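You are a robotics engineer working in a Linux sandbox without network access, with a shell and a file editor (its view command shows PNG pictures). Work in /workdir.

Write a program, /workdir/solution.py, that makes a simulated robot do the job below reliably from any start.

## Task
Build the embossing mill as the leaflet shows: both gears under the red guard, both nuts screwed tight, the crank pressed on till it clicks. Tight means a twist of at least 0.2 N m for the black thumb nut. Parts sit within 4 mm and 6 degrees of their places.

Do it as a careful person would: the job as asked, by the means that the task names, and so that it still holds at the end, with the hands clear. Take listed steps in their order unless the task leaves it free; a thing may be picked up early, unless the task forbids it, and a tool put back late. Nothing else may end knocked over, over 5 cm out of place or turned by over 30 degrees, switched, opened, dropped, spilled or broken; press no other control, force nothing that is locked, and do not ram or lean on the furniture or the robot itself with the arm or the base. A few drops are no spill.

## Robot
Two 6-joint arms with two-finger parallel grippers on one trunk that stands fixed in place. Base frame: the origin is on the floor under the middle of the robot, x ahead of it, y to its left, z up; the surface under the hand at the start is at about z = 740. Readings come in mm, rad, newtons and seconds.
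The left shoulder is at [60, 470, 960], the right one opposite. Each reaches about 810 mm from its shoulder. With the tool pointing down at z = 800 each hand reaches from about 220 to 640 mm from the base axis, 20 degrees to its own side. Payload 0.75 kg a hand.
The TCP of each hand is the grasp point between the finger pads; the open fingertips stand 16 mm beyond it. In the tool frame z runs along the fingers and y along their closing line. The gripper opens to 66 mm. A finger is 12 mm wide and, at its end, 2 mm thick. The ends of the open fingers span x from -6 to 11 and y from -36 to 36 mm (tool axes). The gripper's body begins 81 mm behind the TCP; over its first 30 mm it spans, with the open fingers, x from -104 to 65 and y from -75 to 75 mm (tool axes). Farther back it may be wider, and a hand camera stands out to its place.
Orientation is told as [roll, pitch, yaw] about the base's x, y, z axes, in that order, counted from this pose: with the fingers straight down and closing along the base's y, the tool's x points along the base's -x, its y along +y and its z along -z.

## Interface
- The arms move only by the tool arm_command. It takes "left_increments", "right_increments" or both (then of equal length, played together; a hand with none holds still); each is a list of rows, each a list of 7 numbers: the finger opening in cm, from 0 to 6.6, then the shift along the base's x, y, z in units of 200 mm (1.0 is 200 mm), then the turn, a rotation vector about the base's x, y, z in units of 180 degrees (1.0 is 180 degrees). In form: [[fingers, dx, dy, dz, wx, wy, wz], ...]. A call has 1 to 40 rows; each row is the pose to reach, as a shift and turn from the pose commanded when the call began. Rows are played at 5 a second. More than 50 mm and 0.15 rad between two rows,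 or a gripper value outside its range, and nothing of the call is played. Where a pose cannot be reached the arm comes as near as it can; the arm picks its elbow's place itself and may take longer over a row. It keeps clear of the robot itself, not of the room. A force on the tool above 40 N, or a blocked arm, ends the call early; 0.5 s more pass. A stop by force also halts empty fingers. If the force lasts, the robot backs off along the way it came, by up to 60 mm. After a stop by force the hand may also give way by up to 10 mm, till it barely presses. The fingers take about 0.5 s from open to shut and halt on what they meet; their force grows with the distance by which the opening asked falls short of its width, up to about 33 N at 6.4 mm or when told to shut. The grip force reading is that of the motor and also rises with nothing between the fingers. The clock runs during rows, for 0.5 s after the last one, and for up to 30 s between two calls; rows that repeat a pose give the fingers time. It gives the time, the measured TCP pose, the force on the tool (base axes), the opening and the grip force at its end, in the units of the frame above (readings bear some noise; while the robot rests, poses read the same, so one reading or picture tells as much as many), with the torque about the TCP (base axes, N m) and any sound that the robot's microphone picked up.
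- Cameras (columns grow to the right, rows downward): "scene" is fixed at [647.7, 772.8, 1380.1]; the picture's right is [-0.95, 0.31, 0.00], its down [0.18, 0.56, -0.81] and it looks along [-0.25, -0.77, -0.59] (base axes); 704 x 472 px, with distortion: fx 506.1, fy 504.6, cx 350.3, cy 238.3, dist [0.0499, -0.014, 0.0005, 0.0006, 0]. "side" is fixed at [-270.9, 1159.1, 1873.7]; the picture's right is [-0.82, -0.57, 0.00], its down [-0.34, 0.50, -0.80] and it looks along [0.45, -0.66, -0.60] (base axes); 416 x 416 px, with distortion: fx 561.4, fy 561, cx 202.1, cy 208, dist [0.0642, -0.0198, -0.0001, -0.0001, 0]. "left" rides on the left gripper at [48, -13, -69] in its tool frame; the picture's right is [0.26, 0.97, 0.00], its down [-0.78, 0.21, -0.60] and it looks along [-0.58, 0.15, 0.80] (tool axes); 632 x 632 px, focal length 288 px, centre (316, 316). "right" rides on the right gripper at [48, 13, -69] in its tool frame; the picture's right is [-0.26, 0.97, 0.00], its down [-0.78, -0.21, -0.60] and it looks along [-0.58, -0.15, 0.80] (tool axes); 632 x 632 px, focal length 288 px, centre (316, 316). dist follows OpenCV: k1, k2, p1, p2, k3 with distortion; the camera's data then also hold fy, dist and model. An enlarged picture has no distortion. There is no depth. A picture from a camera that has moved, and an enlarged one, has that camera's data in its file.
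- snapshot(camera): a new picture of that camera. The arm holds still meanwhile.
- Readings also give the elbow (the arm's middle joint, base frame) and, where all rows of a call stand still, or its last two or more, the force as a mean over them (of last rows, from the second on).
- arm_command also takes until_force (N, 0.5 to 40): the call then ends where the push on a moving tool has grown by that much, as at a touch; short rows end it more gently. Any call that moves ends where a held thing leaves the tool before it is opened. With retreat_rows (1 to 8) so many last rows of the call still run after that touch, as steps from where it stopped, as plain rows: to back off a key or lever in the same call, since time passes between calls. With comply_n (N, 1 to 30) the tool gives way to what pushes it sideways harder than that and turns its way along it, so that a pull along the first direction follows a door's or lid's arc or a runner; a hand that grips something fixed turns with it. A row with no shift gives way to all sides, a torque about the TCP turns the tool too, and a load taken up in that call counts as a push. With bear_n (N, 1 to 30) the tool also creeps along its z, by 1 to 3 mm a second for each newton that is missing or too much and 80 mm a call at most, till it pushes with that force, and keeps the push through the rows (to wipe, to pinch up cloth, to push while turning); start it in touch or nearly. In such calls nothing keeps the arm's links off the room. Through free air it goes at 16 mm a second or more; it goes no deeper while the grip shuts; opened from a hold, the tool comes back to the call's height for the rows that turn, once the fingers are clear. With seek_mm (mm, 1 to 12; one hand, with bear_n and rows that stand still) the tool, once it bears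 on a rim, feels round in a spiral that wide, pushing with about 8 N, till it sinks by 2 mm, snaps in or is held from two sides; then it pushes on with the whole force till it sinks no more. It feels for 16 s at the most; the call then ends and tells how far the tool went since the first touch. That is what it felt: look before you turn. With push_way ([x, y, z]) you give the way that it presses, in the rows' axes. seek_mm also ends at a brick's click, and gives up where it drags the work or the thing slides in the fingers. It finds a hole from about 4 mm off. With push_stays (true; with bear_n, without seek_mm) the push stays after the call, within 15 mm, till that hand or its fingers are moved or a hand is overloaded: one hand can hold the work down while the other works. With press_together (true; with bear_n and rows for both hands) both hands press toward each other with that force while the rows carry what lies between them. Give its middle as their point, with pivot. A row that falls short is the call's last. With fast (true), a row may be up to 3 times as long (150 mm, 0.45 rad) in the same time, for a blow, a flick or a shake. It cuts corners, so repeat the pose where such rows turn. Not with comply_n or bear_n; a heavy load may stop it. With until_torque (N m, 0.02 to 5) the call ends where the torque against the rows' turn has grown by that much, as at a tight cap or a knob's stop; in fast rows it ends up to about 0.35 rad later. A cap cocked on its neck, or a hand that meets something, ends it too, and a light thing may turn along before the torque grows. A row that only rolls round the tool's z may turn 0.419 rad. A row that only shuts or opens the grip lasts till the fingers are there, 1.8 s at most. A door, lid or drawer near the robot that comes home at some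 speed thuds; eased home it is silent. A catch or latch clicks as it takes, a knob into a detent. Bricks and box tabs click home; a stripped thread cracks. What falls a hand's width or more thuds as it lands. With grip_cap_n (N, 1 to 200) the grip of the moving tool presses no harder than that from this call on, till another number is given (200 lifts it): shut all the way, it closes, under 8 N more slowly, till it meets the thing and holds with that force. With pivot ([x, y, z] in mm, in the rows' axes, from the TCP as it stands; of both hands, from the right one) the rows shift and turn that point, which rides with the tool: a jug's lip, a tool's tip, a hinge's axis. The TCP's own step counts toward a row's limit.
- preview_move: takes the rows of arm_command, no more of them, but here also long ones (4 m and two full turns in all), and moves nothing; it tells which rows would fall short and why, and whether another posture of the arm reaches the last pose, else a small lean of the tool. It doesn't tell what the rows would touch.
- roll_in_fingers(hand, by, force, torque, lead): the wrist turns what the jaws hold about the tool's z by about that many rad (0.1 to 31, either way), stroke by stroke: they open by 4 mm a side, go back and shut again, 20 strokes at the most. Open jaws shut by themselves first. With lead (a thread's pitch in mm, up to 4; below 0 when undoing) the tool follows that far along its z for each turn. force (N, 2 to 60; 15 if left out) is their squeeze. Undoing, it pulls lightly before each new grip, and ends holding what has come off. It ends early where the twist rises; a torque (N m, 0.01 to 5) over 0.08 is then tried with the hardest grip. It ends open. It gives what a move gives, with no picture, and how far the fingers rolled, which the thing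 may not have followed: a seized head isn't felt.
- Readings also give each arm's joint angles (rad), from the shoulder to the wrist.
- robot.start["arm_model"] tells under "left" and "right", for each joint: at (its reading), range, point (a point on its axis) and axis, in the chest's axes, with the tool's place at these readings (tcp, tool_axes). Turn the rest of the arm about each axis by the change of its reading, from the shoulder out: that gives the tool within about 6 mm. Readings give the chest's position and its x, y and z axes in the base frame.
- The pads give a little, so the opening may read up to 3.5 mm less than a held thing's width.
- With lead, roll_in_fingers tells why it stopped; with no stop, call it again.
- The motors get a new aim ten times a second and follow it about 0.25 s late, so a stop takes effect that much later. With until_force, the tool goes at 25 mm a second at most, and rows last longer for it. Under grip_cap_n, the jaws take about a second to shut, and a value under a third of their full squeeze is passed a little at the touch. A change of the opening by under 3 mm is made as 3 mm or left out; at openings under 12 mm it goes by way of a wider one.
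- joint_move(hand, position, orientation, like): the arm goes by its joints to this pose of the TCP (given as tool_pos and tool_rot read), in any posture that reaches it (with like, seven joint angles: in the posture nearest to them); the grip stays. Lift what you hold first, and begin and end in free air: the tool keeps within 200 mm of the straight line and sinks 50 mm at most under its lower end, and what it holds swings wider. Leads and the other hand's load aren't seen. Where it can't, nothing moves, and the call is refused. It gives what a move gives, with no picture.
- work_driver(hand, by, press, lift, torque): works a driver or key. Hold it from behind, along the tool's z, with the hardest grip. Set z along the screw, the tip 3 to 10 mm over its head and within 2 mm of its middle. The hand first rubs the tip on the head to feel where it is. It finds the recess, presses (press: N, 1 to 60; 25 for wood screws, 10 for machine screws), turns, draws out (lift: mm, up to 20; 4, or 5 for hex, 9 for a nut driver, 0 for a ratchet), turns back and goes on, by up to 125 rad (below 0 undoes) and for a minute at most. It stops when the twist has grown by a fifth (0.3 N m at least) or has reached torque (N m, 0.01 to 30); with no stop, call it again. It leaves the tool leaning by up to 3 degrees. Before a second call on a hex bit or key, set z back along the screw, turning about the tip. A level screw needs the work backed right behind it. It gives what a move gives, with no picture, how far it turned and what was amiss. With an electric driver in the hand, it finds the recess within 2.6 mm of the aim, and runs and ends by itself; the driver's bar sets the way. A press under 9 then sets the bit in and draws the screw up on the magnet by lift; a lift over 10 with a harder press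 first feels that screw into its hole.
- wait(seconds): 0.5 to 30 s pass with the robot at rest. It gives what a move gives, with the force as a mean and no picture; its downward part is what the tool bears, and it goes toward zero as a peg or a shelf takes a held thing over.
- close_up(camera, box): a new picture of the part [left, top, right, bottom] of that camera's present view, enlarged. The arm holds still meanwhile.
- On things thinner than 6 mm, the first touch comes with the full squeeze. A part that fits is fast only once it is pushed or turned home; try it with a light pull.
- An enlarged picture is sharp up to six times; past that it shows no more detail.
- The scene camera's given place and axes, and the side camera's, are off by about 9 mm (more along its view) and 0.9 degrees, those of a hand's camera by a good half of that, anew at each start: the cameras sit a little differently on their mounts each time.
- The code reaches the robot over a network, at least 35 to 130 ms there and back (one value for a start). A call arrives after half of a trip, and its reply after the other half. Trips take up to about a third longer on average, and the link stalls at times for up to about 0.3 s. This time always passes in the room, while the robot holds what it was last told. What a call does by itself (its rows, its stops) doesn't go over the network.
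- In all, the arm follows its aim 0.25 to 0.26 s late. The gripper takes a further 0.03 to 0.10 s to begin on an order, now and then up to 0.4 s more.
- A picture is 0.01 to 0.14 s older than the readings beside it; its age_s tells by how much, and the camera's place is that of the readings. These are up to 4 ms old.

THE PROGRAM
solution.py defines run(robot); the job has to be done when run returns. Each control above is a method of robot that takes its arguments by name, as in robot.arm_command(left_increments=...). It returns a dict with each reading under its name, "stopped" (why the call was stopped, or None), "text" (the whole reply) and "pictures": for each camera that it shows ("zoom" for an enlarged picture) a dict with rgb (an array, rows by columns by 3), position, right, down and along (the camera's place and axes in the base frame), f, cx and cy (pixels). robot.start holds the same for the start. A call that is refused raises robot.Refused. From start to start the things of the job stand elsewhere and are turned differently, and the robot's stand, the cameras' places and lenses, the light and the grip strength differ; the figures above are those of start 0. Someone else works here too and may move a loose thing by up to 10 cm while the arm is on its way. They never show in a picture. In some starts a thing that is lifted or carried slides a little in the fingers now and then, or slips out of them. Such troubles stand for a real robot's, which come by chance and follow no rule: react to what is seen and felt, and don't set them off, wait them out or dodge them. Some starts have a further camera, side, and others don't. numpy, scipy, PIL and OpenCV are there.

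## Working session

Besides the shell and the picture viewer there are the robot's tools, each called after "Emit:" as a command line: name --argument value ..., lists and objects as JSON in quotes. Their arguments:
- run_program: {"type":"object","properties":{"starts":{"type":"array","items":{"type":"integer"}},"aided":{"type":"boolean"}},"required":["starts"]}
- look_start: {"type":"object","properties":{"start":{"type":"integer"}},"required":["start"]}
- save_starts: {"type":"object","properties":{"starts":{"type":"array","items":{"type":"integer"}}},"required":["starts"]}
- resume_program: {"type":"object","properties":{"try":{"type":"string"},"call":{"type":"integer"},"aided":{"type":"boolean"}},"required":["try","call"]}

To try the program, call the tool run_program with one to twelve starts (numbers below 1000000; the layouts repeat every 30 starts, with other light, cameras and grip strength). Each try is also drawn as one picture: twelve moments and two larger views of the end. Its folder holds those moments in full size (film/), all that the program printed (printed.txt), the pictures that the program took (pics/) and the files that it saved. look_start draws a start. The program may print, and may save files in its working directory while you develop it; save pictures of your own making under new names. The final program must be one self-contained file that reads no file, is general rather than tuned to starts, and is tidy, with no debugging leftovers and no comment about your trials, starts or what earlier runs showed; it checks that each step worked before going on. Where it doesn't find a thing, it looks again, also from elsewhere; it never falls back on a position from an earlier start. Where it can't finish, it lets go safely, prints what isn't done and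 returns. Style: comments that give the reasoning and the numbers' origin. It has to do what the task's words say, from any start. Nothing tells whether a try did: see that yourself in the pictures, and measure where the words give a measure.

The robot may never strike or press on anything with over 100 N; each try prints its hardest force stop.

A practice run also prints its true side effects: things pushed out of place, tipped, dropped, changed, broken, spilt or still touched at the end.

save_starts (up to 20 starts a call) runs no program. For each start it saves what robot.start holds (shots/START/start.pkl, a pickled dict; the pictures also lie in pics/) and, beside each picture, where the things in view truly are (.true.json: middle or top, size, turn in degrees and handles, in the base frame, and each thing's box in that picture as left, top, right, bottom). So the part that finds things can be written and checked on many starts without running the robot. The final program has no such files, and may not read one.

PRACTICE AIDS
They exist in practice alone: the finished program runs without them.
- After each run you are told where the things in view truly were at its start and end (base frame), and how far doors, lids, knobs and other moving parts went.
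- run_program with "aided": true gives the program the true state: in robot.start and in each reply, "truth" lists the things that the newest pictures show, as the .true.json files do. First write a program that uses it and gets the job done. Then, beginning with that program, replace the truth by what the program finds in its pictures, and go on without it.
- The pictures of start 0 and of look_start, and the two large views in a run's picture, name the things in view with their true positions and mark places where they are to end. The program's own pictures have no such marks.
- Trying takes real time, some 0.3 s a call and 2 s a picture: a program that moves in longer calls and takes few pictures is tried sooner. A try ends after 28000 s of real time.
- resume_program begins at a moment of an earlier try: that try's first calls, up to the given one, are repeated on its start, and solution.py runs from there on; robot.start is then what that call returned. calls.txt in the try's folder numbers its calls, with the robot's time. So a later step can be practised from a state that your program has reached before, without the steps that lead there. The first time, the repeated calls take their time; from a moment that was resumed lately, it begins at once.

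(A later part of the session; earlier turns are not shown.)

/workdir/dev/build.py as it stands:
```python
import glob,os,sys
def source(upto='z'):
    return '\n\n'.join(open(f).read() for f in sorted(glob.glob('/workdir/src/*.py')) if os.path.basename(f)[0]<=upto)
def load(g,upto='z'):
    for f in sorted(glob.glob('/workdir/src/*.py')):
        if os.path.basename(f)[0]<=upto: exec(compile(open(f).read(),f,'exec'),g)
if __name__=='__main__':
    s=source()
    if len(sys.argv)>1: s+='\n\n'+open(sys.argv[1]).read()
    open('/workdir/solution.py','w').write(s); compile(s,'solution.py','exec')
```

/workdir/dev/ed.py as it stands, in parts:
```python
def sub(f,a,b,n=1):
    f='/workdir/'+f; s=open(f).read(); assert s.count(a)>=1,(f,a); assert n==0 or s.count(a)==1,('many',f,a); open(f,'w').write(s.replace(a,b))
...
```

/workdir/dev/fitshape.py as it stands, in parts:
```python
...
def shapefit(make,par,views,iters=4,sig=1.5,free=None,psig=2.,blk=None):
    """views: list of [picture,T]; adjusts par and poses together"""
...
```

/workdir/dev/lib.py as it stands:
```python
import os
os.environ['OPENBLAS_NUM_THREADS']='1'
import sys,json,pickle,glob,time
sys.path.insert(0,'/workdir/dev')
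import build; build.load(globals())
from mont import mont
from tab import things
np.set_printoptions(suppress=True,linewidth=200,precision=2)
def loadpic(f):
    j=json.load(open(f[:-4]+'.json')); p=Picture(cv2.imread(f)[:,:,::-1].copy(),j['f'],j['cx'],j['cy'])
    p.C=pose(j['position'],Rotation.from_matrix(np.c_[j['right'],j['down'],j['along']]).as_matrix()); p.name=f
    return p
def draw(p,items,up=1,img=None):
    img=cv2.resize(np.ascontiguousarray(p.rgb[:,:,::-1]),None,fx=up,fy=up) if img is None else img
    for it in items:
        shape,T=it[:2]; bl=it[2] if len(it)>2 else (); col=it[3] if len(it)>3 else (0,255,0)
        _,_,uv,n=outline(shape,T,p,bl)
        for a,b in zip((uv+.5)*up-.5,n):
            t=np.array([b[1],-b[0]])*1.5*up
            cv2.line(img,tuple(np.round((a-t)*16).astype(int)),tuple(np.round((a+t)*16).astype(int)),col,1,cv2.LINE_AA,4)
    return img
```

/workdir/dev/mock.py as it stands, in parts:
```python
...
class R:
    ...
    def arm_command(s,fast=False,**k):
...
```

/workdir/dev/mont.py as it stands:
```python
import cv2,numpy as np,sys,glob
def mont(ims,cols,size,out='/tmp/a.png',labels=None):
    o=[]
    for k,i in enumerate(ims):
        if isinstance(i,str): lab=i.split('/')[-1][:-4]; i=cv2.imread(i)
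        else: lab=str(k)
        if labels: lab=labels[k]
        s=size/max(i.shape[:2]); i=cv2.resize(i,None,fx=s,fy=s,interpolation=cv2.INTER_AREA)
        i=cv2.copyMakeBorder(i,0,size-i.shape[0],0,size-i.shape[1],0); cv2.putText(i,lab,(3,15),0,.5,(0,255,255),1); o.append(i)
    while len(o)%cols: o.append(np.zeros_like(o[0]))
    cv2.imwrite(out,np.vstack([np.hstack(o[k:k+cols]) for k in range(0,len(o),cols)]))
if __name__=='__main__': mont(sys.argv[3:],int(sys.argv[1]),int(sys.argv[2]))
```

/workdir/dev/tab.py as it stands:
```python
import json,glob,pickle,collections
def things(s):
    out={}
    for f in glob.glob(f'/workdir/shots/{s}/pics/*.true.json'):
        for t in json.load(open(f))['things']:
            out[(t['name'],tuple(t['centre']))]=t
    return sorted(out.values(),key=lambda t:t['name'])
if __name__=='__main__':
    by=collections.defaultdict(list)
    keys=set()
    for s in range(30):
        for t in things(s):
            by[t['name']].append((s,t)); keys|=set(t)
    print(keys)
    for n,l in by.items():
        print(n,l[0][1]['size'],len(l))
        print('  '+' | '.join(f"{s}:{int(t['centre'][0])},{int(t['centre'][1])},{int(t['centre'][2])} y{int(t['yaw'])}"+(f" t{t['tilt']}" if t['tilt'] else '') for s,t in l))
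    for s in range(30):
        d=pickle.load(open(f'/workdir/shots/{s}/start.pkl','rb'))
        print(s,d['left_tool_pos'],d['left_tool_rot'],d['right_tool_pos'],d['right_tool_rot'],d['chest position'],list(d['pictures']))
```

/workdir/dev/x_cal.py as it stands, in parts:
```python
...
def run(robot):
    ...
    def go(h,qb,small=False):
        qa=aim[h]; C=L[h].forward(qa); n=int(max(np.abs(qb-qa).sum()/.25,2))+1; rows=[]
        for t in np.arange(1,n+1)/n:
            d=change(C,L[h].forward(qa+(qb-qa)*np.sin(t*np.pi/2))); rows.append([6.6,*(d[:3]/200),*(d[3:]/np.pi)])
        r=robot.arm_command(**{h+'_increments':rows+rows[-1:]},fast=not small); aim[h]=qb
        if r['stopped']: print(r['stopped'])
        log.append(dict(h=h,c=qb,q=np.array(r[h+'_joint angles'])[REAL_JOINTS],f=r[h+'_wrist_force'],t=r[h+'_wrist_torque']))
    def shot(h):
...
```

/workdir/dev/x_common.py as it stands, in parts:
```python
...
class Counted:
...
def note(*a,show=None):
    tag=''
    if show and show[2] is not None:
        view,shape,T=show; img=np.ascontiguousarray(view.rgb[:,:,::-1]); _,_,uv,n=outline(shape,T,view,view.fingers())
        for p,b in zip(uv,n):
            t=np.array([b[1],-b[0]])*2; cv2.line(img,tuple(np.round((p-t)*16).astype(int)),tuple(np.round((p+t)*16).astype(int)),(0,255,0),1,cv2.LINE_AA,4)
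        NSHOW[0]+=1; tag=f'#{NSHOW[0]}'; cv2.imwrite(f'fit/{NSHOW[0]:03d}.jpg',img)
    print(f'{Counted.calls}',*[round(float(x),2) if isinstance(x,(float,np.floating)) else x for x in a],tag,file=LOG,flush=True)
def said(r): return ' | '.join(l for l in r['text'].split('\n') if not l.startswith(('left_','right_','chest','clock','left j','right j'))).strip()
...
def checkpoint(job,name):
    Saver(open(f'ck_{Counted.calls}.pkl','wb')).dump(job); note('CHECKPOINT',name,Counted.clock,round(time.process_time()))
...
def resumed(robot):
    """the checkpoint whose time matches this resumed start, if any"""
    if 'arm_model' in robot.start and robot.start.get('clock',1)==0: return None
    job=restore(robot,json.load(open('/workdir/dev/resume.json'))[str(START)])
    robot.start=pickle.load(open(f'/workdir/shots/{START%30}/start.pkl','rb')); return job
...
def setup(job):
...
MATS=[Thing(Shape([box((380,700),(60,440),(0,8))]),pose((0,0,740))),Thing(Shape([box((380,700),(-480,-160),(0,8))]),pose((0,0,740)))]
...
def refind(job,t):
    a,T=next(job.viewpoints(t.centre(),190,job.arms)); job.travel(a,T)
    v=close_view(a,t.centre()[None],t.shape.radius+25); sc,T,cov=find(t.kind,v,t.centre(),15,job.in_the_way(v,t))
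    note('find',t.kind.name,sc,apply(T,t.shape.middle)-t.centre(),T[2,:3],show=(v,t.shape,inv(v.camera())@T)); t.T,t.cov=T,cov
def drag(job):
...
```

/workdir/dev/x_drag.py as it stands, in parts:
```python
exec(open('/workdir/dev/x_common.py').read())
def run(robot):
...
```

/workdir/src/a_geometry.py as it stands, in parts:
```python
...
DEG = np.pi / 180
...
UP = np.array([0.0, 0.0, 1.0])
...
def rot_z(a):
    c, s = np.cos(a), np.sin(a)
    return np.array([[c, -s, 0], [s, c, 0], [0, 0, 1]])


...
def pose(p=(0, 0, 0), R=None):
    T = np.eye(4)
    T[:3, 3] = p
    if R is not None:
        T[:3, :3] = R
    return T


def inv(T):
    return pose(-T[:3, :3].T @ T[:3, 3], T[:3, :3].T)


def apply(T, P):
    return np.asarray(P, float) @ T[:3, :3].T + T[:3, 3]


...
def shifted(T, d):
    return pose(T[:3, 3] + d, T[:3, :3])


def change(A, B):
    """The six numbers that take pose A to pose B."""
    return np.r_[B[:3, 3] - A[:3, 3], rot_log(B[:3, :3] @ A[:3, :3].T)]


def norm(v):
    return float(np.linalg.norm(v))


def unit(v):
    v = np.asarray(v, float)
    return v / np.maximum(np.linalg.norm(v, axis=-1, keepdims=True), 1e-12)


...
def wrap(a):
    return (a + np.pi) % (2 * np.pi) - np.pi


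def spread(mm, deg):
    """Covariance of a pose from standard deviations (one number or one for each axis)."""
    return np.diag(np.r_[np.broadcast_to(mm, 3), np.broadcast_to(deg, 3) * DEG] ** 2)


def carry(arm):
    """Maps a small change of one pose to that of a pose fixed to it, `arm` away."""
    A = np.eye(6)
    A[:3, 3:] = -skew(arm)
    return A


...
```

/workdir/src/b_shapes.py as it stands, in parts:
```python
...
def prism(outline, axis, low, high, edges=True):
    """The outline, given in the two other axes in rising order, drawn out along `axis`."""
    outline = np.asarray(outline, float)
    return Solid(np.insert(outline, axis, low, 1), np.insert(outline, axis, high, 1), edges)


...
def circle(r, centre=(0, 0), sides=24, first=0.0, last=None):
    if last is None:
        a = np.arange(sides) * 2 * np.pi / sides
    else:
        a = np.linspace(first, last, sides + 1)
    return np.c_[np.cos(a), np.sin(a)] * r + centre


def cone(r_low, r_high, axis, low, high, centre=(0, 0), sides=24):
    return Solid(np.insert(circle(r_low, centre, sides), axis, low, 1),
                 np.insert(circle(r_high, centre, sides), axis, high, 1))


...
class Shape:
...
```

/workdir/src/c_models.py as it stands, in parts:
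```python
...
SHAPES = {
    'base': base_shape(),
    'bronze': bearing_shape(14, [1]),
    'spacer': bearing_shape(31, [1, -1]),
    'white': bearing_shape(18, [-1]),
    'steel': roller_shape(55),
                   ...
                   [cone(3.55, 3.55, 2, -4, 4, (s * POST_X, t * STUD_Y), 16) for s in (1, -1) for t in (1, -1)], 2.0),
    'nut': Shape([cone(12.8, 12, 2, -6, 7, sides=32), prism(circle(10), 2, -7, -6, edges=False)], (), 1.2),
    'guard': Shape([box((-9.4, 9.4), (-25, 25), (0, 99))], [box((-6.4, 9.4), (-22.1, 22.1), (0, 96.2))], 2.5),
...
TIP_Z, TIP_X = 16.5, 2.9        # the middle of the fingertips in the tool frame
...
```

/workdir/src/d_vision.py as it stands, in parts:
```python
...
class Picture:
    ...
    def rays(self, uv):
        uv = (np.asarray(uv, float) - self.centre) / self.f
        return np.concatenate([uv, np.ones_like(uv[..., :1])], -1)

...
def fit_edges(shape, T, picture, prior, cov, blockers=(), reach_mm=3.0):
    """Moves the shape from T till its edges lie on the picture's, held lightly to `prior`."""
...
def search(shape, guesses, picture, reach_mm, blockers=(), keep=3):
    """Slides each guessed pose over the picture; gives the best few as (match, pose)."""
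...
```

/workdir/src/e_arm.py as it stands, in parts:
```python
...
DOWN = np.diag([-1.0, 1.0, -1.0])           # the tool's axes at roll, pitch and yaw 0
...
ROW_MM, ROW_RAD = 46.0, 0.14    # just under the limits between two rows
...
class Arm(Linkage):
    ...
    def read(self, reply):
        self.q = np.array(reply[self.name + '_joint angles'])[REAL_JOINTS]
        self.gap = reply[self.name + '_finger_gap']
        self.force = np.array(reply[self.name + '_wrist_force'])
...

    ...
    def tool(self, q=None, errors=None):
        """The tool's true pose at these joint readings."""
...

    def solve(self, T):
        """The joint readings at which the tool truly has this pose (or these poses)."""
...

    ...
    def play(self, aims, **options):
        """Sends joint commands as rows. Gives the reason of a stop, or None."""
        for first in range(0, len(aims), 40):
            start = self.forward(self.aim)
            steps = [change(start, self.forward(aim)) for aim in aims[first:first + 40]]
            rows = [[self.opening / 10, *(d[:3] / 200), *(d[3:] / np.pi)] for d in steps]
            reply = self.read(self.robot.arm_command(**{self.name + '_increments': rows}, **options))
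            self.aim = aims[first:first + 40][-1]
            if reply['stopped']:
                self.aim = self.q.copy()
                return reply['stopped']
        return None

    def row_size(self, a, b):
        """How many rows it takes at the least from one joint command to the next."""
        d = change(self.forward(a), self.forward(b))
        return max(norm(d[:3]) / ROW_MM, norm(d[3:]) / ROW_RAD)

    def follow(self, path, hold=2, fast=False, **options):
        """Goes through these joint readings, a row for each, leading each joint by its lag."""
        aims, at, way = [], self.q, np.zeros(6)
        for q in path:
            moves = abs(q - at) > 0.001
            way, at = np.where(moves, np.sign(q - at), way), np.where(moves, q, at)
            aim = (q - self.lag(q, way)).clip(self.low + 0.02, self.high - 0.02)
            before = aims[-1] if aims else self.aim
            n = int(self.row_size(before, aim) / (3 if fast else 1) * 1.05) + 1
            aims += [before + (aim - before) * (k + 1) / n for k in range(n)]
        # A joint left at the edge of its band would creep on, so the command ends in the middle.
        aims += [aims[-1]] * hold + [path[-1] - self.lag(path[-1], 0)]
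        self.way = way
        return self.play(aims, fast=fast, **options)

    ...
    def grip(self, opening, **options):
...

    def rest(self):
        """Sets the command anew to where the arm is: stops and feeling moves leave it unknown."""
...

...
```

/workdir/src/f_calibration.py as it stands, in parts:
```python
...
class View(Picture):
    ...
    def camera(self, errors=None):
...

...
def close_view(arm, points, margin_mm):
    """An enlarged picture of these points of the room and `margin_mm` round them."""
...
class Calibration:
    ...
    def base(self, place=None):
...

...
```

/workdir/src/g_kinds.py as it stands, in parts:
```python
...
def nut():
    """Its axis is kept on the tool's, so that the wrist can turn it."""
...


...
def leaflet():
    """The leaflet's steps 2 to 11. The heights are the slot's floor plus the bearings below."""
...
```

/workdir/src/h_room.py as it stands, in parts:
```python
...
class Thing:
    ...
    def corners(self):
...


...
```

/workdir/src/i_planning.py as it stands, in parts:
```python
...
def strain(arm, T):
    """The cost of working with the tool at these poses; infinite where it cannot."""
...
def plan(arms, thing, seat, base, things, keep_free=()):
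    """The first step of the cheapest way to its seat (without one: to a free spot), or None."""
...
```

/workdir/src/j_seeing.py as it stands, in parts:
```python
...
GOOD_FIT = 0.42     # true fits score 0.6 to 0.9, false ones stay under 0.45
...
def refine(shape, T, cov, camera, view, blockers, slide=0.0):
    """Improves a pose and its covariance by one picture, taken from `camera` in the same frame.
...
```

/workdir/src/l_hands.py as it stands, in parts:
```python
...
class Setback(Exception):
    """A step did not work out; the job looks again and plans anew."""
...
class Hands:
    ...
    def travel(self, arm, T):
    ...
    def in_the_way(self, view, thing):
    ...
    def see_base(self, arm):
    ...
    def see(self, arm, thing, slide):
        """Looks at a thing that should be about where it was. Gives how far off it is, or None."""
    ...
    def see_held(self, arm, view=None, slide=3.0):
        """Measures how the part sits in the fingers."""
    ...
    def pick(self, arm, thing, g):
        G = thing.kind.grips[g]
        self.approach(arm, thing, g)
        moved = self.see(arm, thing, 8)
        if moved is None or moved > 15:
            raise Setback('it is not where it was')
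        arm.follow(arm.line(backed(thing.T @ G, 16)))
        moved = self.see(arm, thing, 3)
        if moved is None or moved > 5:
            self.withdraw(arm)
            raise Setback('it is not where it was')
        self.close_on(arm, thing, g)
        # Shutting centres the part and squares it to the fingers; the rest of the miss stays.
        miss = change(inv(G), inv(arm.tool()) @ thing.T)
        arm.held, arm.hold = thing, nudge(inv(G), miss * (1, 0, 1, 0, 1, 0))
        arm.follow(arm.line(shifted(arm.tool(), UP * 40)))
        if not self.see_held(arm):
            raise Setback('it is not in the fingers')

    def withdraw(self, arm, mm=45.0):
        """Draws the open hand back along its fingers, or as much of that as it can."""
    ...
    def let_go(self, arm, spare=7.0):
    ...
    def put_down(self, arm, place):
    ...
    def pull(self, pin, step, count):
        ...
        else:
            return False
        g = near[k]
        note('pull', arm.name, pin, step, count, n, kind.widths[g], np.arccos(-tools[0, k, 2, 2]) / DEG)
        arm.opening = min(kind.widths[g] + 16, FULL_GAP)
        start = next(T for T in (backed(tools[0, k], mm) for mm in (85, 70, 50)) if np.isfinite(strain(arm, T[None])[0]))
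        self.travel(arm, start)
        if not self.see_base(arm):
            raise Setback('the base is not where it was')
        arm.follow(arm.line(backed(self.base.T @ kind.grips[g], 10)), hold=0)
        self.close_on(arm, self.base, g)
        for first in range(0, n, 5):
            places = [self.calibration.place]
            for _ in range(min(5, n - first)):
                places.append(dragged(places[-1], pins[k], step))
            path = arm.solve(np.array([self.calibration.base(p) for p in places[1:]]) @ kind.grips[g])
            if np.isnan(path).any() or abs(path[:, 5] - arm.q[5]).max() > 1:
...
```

```bash
cd /workdir; cat > dev/fn.py <<'E'
from lib import *
from fitshape import shapefit
fs=[f'runs/017_start1/pics/{n}_zoom.png' for n in (376,380,382,384)]
ps=[loadpic(f) for f in fs]
def make(p,S=Shape):
    kw={} 
    return S([cone(p['r'],p['r'],2,p['zb'],6,sides=32),cone(p['r'],12,2,6,7,sides=32)],(),step=1.2) if S is Shape else S([cone(p['r'],p['r'],2,p['zb'],6,sides=32),cone(p['r'],12,2,6,7,sides=32)])
views=[]
for p,d in zip(ps,(190,140,95,95)):
    best=None
    for dd in np.arange(70,220,8):
        ray=unit(p.rays(np.array([316,340.]))); R=p.C[:3,:3].T
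        T=pose(ray*dd,R)
        for m,G in search(SHAPES['nut'],[T],p,8):
            f=fit_edges(make(dict(r=12.7,zb=-4)),G,p,G,spread(8,2),(),1.5)
            if best is None or f.score>best.score: best=f
    print(best.score,best.T[:3,3]); views.append([p,best.T])
par=dict(r=12.7,zb=-4)
S=shapefit(make,par,views,sig=.8)
mont([draw(p,[(S,T)]) for p,T in views],4,400)
E
cd dev && python3 fn.py 2>&1 | tail -8 ; cd ..; ls /tmp/a.png
```

```text
Traceback (most recent call last):
  File "/workdir/dev/fn.py", line 4, in <module>
    ps=[loadpic(f) for f in fs]
        ~~~~~~~^^^
  File "/workdir/dev/lib.py", line 10, in loadpic
    j=json.load(open(f[:-4]+'.json')); p=Picture(cv2.imread(f)[:,:,::-1].copy(),j['f'],j['cx'],j['cy'])
                ~~~~^^^^^^^^^^^^^^^^
FileNotFoundError: [Errno 2] No such file or directory: 'runs/017_start1/pics/376_zoom.json'
/tmp/a.png
```

```bash
cd /workdir; python3 dev/fn.py 2>&1 | tail -8
```

```text
0.14100744525245432 [ -0.19 -21.53  65.32]
0.6644063942715746 [ -5.46 -97.15 162.31]
0.6266279957227339 [  3.34 -51.13 154.39]
0.6084774923901826 [  2.39 -19.73 108.07]
sig 0.8 score [0.14 0.67 0.62 0.63]
{'r': 12.73, 'zb': -3.21}
```

View /tmp/a.png

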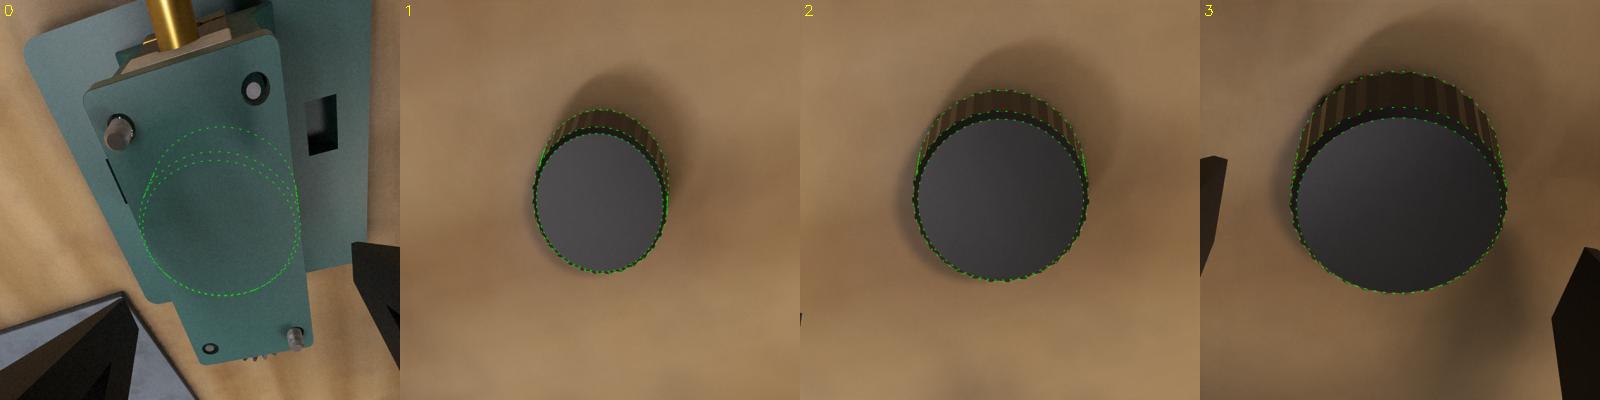

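```bash
cd /workdir; cat dev/ed.py; python3 - <<'E'
import sys; sys.path.insert(0,'dev')
from ed import *
sub('src/c_models.py',"""    'nut': Shape([cone(12.8, 12, 2, -6, 7, sides=32), prism(circle(10), 2, -7, -6, edges=False)], (), 1.2),""",
"""    'nut': Shape([cone(12.7, 12.7, 2, -3.2, 6, sides=32), cone(12.7, 12, 2, 6, 7, sides=32),
                  prism(circle(9), 2, -7, -3.2, edges=False)], (), 1.2),""")
sub('src/e_arm.py',"return max(norm(d[:3]) / ROW_MM, norm(d[3:]) / ROW_RAD)","return max(norm(d[:3]) / ROW_MM, norm(d[3:]) / ROW_RAD, abs(b - a).max() / 0.2)")
sub('src/e_arm.py',"""            n = int(self.row_size(before, aim) / (3 if fast else 1) * 1.05) + 1
""","""            size = sum(self.row_size(before + (aim - before) * t, before + (aim - before) * (t + 0.5)) for t in (0, 0.5))
            n = int(size / (3 if fast else 1) * 1.05) + 1
""")
E
cat > src/m_fitting.py <<'E'
# ----------------------------------------------------------------------------------------
# Fitting a held part. One picture shows both the part and the mill, so their relative pose is
# known to about 0.2 mm. The arm itself lands within 1 to 2 mm; what is left of that is taken
# up by the parts' chamfers or by feeling round.
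# ----------------------------------------------------------------------------------------

class Fitting:
    """Heights count from the seat, against the way in which the part goes in."""

    def __init__(self, hands, arm, seat, goal):
        self.hands, self.arm, self.seat, self.goal = hands, arm, seat, goal
        self.thing = arm.held
        hands.travel(arm, hands.base.T @ shifted(goal, seat.way * (seat.rise + 25)) @ inv(arm.hold))
        if not hands.see_held(arm):
            raise Setback('it is not in the fingers')
        if not hands.see_base(arm):
            raise Setback('the base is not where it was')
        self.aim = goal @ inv(arm.hold)     # the tool's pose in the mill with the part seated
        self.height, self.aside = seat.rise + 25, np.zeros(3)

    def go(self, *heights, **options):
        poses = [self.hands.base.T @ shifted(self.aim, self.seat.way * h) for h in heights]
        return self.arm.follow(self.arm.solve(np.array(poses)), **options)

    def measure(self, tag=''):
        """Sees where the part is in the mill, and corrects the aim by it. Gives its height."""
        hands, arm, seat, B = self.hands, self.arm, self.seat, self.hands.base.T
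        shape = self.thing.shape
        foot = shape.corners[shape.corners @ seat.way < shape.low @ seat.way + 20]
        entry = apply(B @ shifted(self.goal, seat.way * seat.rise), foot)
        view = close_view(arm, np.vstack([entry, apply(arm.tool() @ arm.hold, foot)]), 18)
        if not (hands.see_held(arm, view, 0) or hands.see_held(arm, view)):
            raise Setback('it is not in the fingers')
        lever = carry(B[:3, 3] - entry.mean(0))
        score, mill, _ = refine(hands.base.shape, B, lever @ spread(1.2, 0.25) @ lever.T, view.camera(), view,
                                hands.in_the_way(view, hands.base))
        note('local', score, apply(mill @ inv(B), entry.mean(0)) - entry.mean(0), show=(view, hands.base.shape, inv(view.camera()) @ mill))
        part = inv(mill if score > GOOD_FIT else B) @ arm.tool() @ arm.hold
        off = change(self.goal, part)
        self.height = off[:3] @ seat.way
        self.aside = off[:3] - self.height * seat.way
        note('  ' + tag, self.aside, 'over entry', self.height - seat.rise, 'left', self.height, off[3:] / DEG, arm.force)
        self.aim = self.goal @ inv(part) @ inv(B) @ arm.tool()
        return self.height

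    def press(self, newtons, seek_mm=None):
        """Pushes along the way in; with `seek_mm` it also feels round for the opening."""
        arm = self.arm
        rows = [[arm.opening / 10, 0, 0, 0, 0, 0, 0]] * (2 if seek_mm else 15)
        options = {'seek_mm': seek_mm} if seek_mm else {}
        t, T = Counted.clock, arm.tool()
        reply = arm.read(arm.robot.arm_command(**{arm.name + '_increments': rows}, bear_n=newtons,
                                               push_way=list(-self.hands.base.T[:3, :3] @ self.seat.way), **options))
        note('  FEEL', newtons, seek_mm, 'took', Counted.clock - t, change(T, arm.tool())[:3], change(T, arm.tool())[3:] / DEG, arm.force, arm.gap, said(reply))
        arm.rest()
        return reply

    def enter(self, depth):
        """Gets the part `depth` past the rim at which it first can touch."""
        rim = self.seat.rise
        self.go(*(rim + np.array([18, 13, 9, 5])))
        self.measure('HOVER')
        for _ in range(5):
            self.go(*(rim + np.array([8, 10, 7, 4, 2, 0])), *np.arange(rim - 2, rim - 2 * depth - 1, -2))
            if self.measure('DOWN') < rim - depth:
                return
            self.press(5, 3)
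            if self.measure('FELT') < rim - depth:
                return
        self.go(rim + 25)
        raise Setback('it does not go in')

    def lower(self, height):
        """Slides it on, a little farther than `height`, since the arm is soft."""
        self.go(*np.linspace(self.height, height - 2, int(abs(self.height - height) / 6) + 3)[1:])
        return self.measure('LOWERED') < height + 1.5
E
cat > dev/x_asm1.py <<'E'
exec(open('/workdir/dev/x_common.py').read())
def screw(job,arm,nut,goal,left):
    def tq(): return np.array(arm.reply[arm.name+'_wrist_torque'])*100
    def at(left,roll):
        T=arm.tool(); R=rot_z(np.arctan2(T[1,1],T[0,1])-np.pi/2)@DOWN
        q=arm.solve(pose(apply(job.base.T@goal,UP*(left-1+TIP_Z)),R)); q[5]=roll*arm.sign; return q
    def about(c,a):
        T=arm.tool(); n=int(abs(a)/.38)+1; path=arm.solve(np.array([pose(c,rot_z(-a*(k+1)/n))@pose(-c)@T for k in range(n)]))
        path[:,5]=arm.q[5]+np.cumsum(wrap(np.diff(np.r_[arm.q[5],path[:,5]]))); return path
    def height():
        nut.T=job.base.T@shifted(goal,UP*left); nut.cov=spread((.5,.5,2),1); job.see(arm,nut,2); return nut.T[2,3]-740-goal[2,3]
    nut.T=arm.tool()@arm.hold; arm.held=None; first=True
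    for k in range(14):
        t=Counted.clock
        if not first:
            arm.opening=36; arm.follow([arm.q]*3+[at(left,-2.6)],hold=1,fast=True); left=max(height(),0); arm.grip(0,grip_cap_n=12)
        first=False; g=arm.gap; r0=arm.q[5]*arm.sign; o=apply(inv(arm.tool()),nut.T[:3,3])
        stop=arm.follow(about(nut.T[:3,3],2.6-r0),hold=0,fast=True,until_torque=.12); note('  STROKE',k,Counted.clock-t,left,arm.q[5]*arm.sign-r0,g,arm.gap,tq(),arm.force,o,apply(inv(arm.tool()),nut.T[:3,3]),stop or '')
        left=max(left-(arm.q[5]*arm.sign-r0)/6.28,0)
        if stop: arm.rest()
        if stop and left<1.5: break
    arm.opening=36; arm.follow([arm.q]*3+[at(left,-1)],hold=1,fast=True); left=height(); arm.grip(0,grip_cap_n=200); note('  T0',tq(),left)
    for k in range(14):
        q=arm.aim.copy(); q[5]+=.03*arm.sign; arm.play([q]*2); note('  T',k,arm.q[5]*arm.sign,(arm.q[5]-q[5])*1000,tq())
        if abs(tq()[2])>42: break
    arm.follow([arm.q],hold=0); arm.grip(36); note('  H',height())
def fit(job,arm,seat,goal):
    thing=arm.held; name=thing.kind.name
    f=Fitting(job,arm,seat,goal); f.enter(2 if name=='nut' else 3)
    if name=='nut': screw(job,arm,thing,goal,f.height)
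    else:
        if name=='crank':
            for n in(8,14,20): f.press(n); f.measure('PRESSED')
        else:
            if f.height>25 and name in('steel','brass'): f.lower(22)
            if f.height>seat.early+1.5: f.lower(seat.early)
        job.let_go(arm)
    job.withdraw(arm,30+seat.rise); thing.fitted=goal; thing.T=job.base.T@goal; seat.thing=thing; job.see_base(arm); job.see(arm,thing,3)
def run(robot):
    robot=Counted(robot); job=resumed(robot)
    if not job:
        job=Hands(robot); job.seats=leaflet(); setup(job); checkpoint(job,'setup'); drag(job); checkpoint(job,'dragged')
    for seat in job.seats:
        if seat.thing: continue
        for k in range(5):
            arm=job.busy
            if arm and arm.held:
                fit(job,arm,seat,min((seat.T@pose(R=R) for R in seat.kind.turns),key=lambda G:strain(arm,(job.base.T@G@inv(arm.hold))[None])[0])); break
            ts=[t for t in job.things if t.kind is seat.kind and t.fitted is None]
            t=min(ts,key=lambda t:(lambda s:s.cost if s else 99)(plan(job.arms,t,seat,job.base.T,job.things,MATS)))
            if t.shape.radius<30: refind(job,t)
            st=plan(job.arms,t,seat,job.base.T,job.things,MATS); note('PLAN',seat.kind.name,st.cost,st.arm.name,st.final)
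            job.pick(st.arm,t,st.grip)
            if st.final: checkpoint(job,'holding '+seat.kind.name); fit(job,st.arm,seat,st.goal); break
            job.put_down(st.arm,st.goal)
        checkpoint(job,'done '+seat.kind.name)
_run=run
def run(robot):
    try: _run(robot)
    except Exception:
        import traceback; note(traceback.format_exc()[-900:]); print('EXC')
E
python3 dev/build.py dev/x_asm1.py; cat dev/resume.json
```

```text
def sub(f,a,b,n=1):
    f='/workdir/'+f; s=open(f).read(); assert s.count(a)>=1,(f,a); assert n==0 or s.count(a)==1,('many',f,a); open(f,'w').write(s.replace(a,b))
def between(f,a,b,new):
    """replace from the start of a up to the start of b (b None: end of file)"""
    f='/workdir/'+f; s=open(f).read(); assert s.count(a)==1,(f,a,s.count(a)); i=s.index(a); j=s.index(b,i+1) if b else len(s); open(f,'w').write(s[:i]+new+s[j:])
{"1":"/workdir/runs/015_start1/ck_331.pkl"}
```

Emit:
resume_program --try "015_start1" --call 331

```text
start 1: the program ran to its end; ended at 666 s after 96 calls; force stops 1, the hardest at 40 N; side effects: mill nut is still touched; picture: runs/018_start1/film.png
truly, at the start (base frame, mm): mill base middle [568.0, -47.0, 798.0], turned -86.0 degrees; bronze bearing middle [434.0, 168.0, 755.0], turned -135.0 degrees; bronze bearing middle [548.0, 150.0, 755.0], turned 116.0 degrees; black spacer bearing middle [302.0, 96.0, 755.0], turned -96.0 degrees; black spacer bearing middle [499.0, 265.0, 763.0], turned 175.0 degrees; white top bearing middle [433.0, 247.0, 757.0], turned 86.0 degrees; white top bearing middle [546.0, 248.0, 757.0], turned -37.0 degrees; plain steel roller middle [456.0, -300.0, 769.0], turned -179.0 degrees; engraved brass roller middle [523.0, -308.0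, 769.0], turned -179.0 degrees; top plate middle [610.0, -287.0, 760.0], turned -89.0 degrees; feed table middle [642.0, 354.0, 778.0], turned 139.0 degrees; feed table middle [530.0, 335.0, 778.0], turned 159.0 degrees; gear guard middle [601.0, 112.0, 797.0], turned 16.0 degrees; black thumb nut middle [310.0, 157.0, 747.0], turned 180.0 degrees; black thumb nut middle [601.0, 288.0, 755.0], turned 169.0 degrees; crank middle [612.0, -418.0, 758.0], turned 1.0 degrees
truly, at the end (base frame, mm): mill base middle [322.0, 32.0, 798.0], turned -94.0 degrees; bronze bearing middle [318.0, -22.0, 783.0], turned -94.0 degrees; bronze bearing middle [325.0, 66.0, 783.0], turned 86.0 degrees; black spacer bearing middle [324.0, 67.0, 805.0], turned -94.0 degrees; white top bearing middle [324.0, 67.0, 830.0], turned -94.0 degrees; plain steel roller middle [322.0, 27.0, 790.0], turned -4.0 degrees; engraved brass roller middle [320.0, 20.0, 821.0], turned 176.0 degrees; top plate middle [320.0, 22.0, 844.0], turned -94.0 degrees; feed table middle [642.0, 354.0, 778.0], turned 139.0 degrees; feed table middle [531.0, 335.0, 778.0], turned 159.0 degrees; gear guard middle [601.0, 112.0, 797.0], turned 16.0 degrees; black thumb nut middle [336.0, -23.0, 855.0], turned 132.0 degrees; black thumb nut middle [315.0, 60.0, 859.0], turned 145.0 degrees; crank middle [611.0, -418.0, 758.0], turned 1.0 degrees; mill bearing board middle [545.0, 226.0, 751.0], turned -89.0 degrees; mill roller board middle [550.0, -338.0, 756.0], turned -89.0 degrees
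EXC
```

```bash
cd /workdir; cut -c1-230 runs/018_start1/log.txt | grep -v "travel\|^[0-9]* held\|surprise\|local\|settle" | tail -90
```

```text
332     SAID arm_command  
335 find nut 0.67 [0.6 0.5 0.8] [-0.0 -0.0  1.0] #1
335 PLAN nut 0.88 left True 
337 see nut 0.61 [ 0.1 -0.1 -0.2] [ 0.4 -0.1  0.3] [273.9 350.0 748.3] #2
339 see nut 0.6 [-0.1 -0.1 -0.6] [ 0.4 -0.2  0.9] [273.8 349.9 747.7] #3
341 gap 24.8 25.6 
343 CHECKPOINT holding nut 493.2 3 
346 base 0.79 173 #6
348   HOVER [0.7 1.5 0.0] over entry 7.55 left 16.05 [ 0.0  0.2 -0.1] [-8.0 15.0 -4.4] 
350   DOWN [ 0.2 -2.6  0.0] over entry -1.47 left 7.03 [-0.2  0.4 -0.3] [ 11.1 -19.0   7.5] 
351     SAID arm_command the left tool went since the first touch: [0.3, -0.9, -1.0] | stops so far: 1, the hardest at 40 N | stopped in row 2 (left hand): the force on the tool passed its limit at 40 N (the readings are from afte
351   FEEL 5 3 took 17.4 [ 0.7  0.0 -1.6] [-2.2 -1.5 -0.2] [  6.8 -13.3   6.0] 24.4 the left tool went since the first touch: [0.3, -0.9, -1.0] | stops so far: 1, the hardest at 40 N | stopped in row 2 (left hand): the force on th
352     SAID joint_move stops so far: 1, the hardest at 40 N 
353   FELT [-0.5 -2.1  0.0] over entry -2.16 left 6.34 [-0.2  0.4  0.2] [ 1.2 -2.5 -0.8] 
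354   STROKE 0 2.3 6.34 2.55 24.4 24.4 [-23.0 -17.0   7.0] [-14.8  24.2 -10.3] [ 5.7 -0.1 13.5] [ 5.8 -0.2 13.7]  
356 see nut 0.58 [-1.0 -0.0  0.1] [-0.5 -0.1  0.0] [333.4 -21.6 860.3] #13
358   STROKE 1 11.8 5.99 5.19 24.9 24.8 [ -5.0 -20.0   3.0] [-5.7  9.8 -0.7] [-0.0 -0.9 15.0] [ 1.0  0.7 13.5]  
360 see nut 0.61 [-1.1 -0.1 -0.4] [-0.4  0.8 -0.6] [333.3 -21.7 859.1] #14
362   STROKE 2 10.4 4.8 5.2 25.1 24.8 [ 4.0 -4.0  5.0] [-4.7  8.5  0.5] [-1.1 -1.5 13.8] [ 0.6  0.2 12.6]  
364 see nut 0.57 [-0.9  0.1  0.4] [-0.5  0.3 -0.2] [333.5 -21.5 858.6] #15
366   STROKE 3 10.5 4.33 5.2 25.1 24.9 [-26.0 -24.0   5.0] [-4.5  9.6 -3.7] [-1.7 -1.4 18.2] [-0.9  0.1 17.4]  
368 see nut 0.56 [-1.0 -0.2 -0.0] [-0.5 -0.1  0.2] [333.5 -21.8 857.8] #16
370   STROKE 4 10.3 3.47 5.19 25.3 24.4 [36.0 35.0  8.0] [ 3.8 -6.2  2.1] [ 0.8 -1.3 11.5] [3.8 0.2 9.6]  
372 see nut 0.61 [-1.1  0.2 -0.1] [-0.4  0.6 -0.4] [333.3 -21.3 856.8] #17
374   STROKE 5 10.4 2.51 5.2 25.2 25.1 [ -6.0 -22.0   8.0] [-6.2 10.5  0.6] [ 0.2 -1.0 13.6] [ 1.6 -0.5 12.4]  
376 see nut 0.56 [-1.0  0.1  0.1] [-0.5  0.0 -0.1] [333.5 -21.5 856.1] #18
378   STROKE 6 10.9 1.78 5.19 25.3 24.9 [41.0 15.0 -5.0] [  9.7 -17.3   7.1] [-0.5 -0.8 12.7] [-0.1 -0.4 16.0]  
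380 see nut 0.53 [-0.9  0.1  0.0] [-0.2 -0.3  0.4] [333.6 -21.5 855.3] #19
382   STROKE 7 10.9 0.97 5.19 25.1 24.8 [36.0 10.0  7.0] [ 2.0 -4.7  1.9] [-2.2 -1.2 13.9] [-1.4 -0.4 13.7]  
384 see nut 0.6 [-1.0  0.2  0.0] [-0.3  0.6 -0.4] [333.4 -21.4 854.5] #20
386     SAID arm_command stops so far: 1, the hardest at 40 N | stopped in row 6 (left hand): the torque grew by the amount asked; the commanded pose is now the measured one 
386   STROKE 8 9.3 0.18 1.92 25.1 6.2 [-1.0 -3.0  5.0] [-1.9  5.9  3.3] [-1.7 -0.9 16.9] [-16.8   1.7  16.6] stopped in row 6 (left hand): the torque grew by the amount asked; the commanded pose is now the measured one 
389 see nut 0.6 [-0.6 -0.1  0.5] [-0.1  0.7 -0.1] [333.8 -21.6 854.8] #21
390   T0 [44.0 10.0  0.0] 0.49 
391   T 0 -0.99 16.0 [ 30.0 -10.0  24.0] 
392   T 1 -0.96 16.0 [45.0 -2.0 28.0] 
393   T 2 -0.93 19.0 [34.0 -5.0 29.0] 
394   T 3 -0.9 22.0 [  6.0 -16.0  35.0] 
395   T 4 -0.87 21.0 [46.0 17.0 31.0] 
396   T 5 -0.84 25.0 [-36.0 -23.0  40.0] 
397   T 6 -0.82 27.0 [-29.0 -22.0  37.0] 
398   T 7 -0.79 31.0 [-4.0 -1.0 39.0] 
399   T 8 -0.76 26.0 [-23.0 -29.0  41.0] 
400   T 9 -0.73 30.0 [-50.0 -20.0  48.0] 
403 see nut 0.6 [-0.4 -0.0 -0.3] [-0.0  0.7 -0.1] [334.0 -21.6 854.5] #22
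403   H 0.19 
405 base 0.77 267 #23
406 see nut 0.53 [-0.4  0.1  1.3] [ 0.3  0.5 -0.5] [334.1 -21.5 855.6] #24
406 CHECKPOINT done nut 627.0 8 
408 find nut 0.59 [-2.1  2.1  0.8] [-0.0 -0.0  1.0] #25
408 PLAN nut 0.76 left True 
410 see nut 0.61 [ 0.4 -0.1 -1.2] [ 0.2  0.6 -1.2] [599.3 290.0 754.6] #26
412 see nut 0.49 [-0.3  0.0  0.0] [ 0.1 -0.2 -0.2] [599.0 290.0 754.6] #27
415 gap 24.8 25.6 
417 CHECKPOINT holding nut 641.7 9 
420 base 0.79 337 #30
422   HOVER [-0.3  1.6  0.0] over entry 5.14 left 13.64 [-0.5 -0.1  0.5] [ 2.6 -2.9 -0.6] 
424   DOWN [0.6 1.8 0.0] over entry -0.21 left 8.29 [-3.5  5.9  0.3] [ 3.6 -6.1  6.0] 
425     SAID arm_command the left tool went since the first touch: [5.4, -6.5, -4.8] | stops so far: 1, the hardest at 40 N | stopped in row 2 (left hand): it sank and bears again, or is held from two sides; the commanded pose is 
425   FEEL 5 3 took 13.5 [ 6.3 -6.5 -5.5] [-1.0 -0.3  0.5] [ 4.5 -8.5  4.4] 24.9 the left tool went since the first touch: [5.4, -6.5, -4.8] | stops so far: 1, the hardest at 40 N | stopped in row 2 (left hand): it sank and bears 
427 Traceback (most recent call last):
  File "solution.py", line 1790, in run
    try: _run(robot)
         ~~~~^^^^^^^
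  File "solution.py", line 1785, in run
    if st.final: checkpoint(job,'holding '+seat.kind.name); fit(job,st.arm,seat,st.goal); break
                                                            ~~~^^^^^^^^^^^^^^^^^^^^^^^^^
  File "solution.py", line 1760, in fit
    f=Fitting(job,arm,seat,goal); f.enter(2 if name=='nut' else 3)
                                  ~~~~~~~^^^^^^^^^^^^^^^^^^^^^^^^^
  File "solution.py", line 1721, in enter
    if self.measure('FELT') < rim - depth:
       ~~~~~~~~~~~~^^^^^^^^
  File "solution.py", line 1686, in measure
    raise Setback('it is not in the fingers')
<run_path>.Setback: it is not in the fingers
 
```

```bash
cd /workdir; cat dev/x_step.py; ls runs | tr '\n' ' '; cat dev/fl2.py; grep -l "x_step\|STEP" runs/*/solution.py | head
```

```text
import os,pickle,sys
sys.path.insert(0,'/workdir/dev')
from tab import things
def run(robot):
    s=int(os.getcwd().split('start')[-1]); t=[t for t in things(s%30) if 'base' in t['name']][0]; c=np.array(t['centre'])
    log=[]; h='left'; L=Linkage(h,robot.start)
    robot.joint_move(hand='right',position=[330,-380,1050],orientation=[0,0,0])
    p=np.array([c[0]-50,c[1]+40,900.]); robot.joint_move(hand=h,position=list(p+[0,0,40]),orientation=[0,0,0])
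    def go(d,n=1,hold=0,pic=True):
        r=robot.arm_command(left_increments=[[6.6,*(np.array(d)*(i+1)/n/200),0,0,0] for i in range(n)]+[[6.6,*(np.array(d)/200),0,0,0]]*hold)
        log.append(dict(h=h,d=d,q=np.array(r[h+'_joint angles'])[REAL_JOINTS],p=r[h+'_tool_pos'],f=r[h+'_wrist_force'],clock=r['clock']))
        if pic: z=robot.close_up(camera=h,box=[166,126,466,426])['pictures']['zoom']; log[-1]['pic']=1
    go([0,0,-40],4)
    if s==8:
        for i in range(4): go([0,0,0])
        for i in range(12): go([0,0,-.4])
        for i in range(16): go([.4,.4,0])
        for i in range(16): go([-.4,-.4,0])
        for i in range(6): go([0,0,30],3,pic=False); go([0,0,-30],3)
    else:
        for i in range(16): go([.5,-.5,0])
        for i in range(30): go([-.7,.7,0])
        for i in range(6): go([0,0,30],3,pic=False); go([0,0,-30],6,hold=3)
    pickle.dump(log,open('log.pkl','wb'))
003_start0 004_start12 005_start0 006_start0 006_start1 006_start2 006_start4 007_start0 007_start11 007_start2 007_start20 007_start26 007_start8 008_start0 008_start11 008_start2 008_start20 008_start26 008_start8 009_start8 010_start0 010_start17 010_start25 010_start8 011_start28 011_start8 012_start20 012_start38 012_start50 012_start8 013_start1 013_start15 013_start21 014_start1 014_start15 014_start21 015_start1 016_start1 017_start1 018_start1 from lib import *
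import sys
class R: start=pickle.load(open('/workdir/shots/15/start.pkl','rb'))
A={n:Arm(R,n) for n in('left','right')}
L=[dict(json.loads(l),run=f) for r in sys.argv[1:] for f in sorted(glob.glob(f'/workdir/runs/{r}_*/follow.txt')) for l in open(f)]
L=[l for l in L if not l['stop'] and not l['res']]
X=[];E=[]
for l in L:
    a=A[l['arm']]; q=np.array(l['goal']); T,axes,points=a.frames(q); elbow,wrist=points[2],points[3]
    masses=((0.8,0.35*a.shoulder+0.65*elbow,1),(0.73,0.475*elbow+0.525*wrist,2),(0.715,apply(T,(-7,0,-117)),5))
    own=(sum(np.cross(at-points,-9.81e-3*kg*UP)*(np.arange(6)<=last)[:,None] for kg,at,last in masses)*axes).sum(1)
    held=(np.cross(T[:3,3]-points,-UP*l['w']/1000)*axes).sum(1)
    X.append((own,held,np.array(l['way']),l['arm']=='right')); E.append((np.array(l['q'])-q-np.array(l['trim']))*1000)
E=np.array(E); print(len(E))
for j in range(6):
    F=np.array([[1,o[j]-np.mean([x[0][j] for x in X]),h[j],w[j],w[j]*(o[j]-np.mean([x[0][j] for x in X])),r-.5] for o,h,w,r in X]); wt=np.ones(len(F))
    for _ in range(10):
        c=np.linalg.solve(F.T@(F*wt[:,None])+1e-2*np.eye(6),F.T@(wt*E[:,j])); r=E[:,j]-F@c; wt=1/(1+(r/5)**2)
    print(j,'own mean %.2f'%np.mean([x[0][j] for x in X]),'c,own,held,way,way*own,right',c,'mad %.1f -> %.1f'%(1.48*np.median(abs(E[:,j])),1.48*np.median(abs(r))))
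np.set_printoptions(formatter=dict(float=lambda v:f'{v:5.1f}'))
for l,e,x in zip(L,E,X):
    if l['w']>.9: print(l['run'][14:25],l['c'],l['w'],x[2],e,round(l['goal'][2],2))
```

```bash
cd /workdir; python3 dev/mont.py 4 380 runs/018_start1/fit/0{08,10,12,13,32,34}.jpg runs/018_start1/fit/035.jpg  runs/018_start1/fit/021.jpg; ls runs/018_start1/fit | tail -3
```

```text
034.jpg
035.jpg
036.jpg
```

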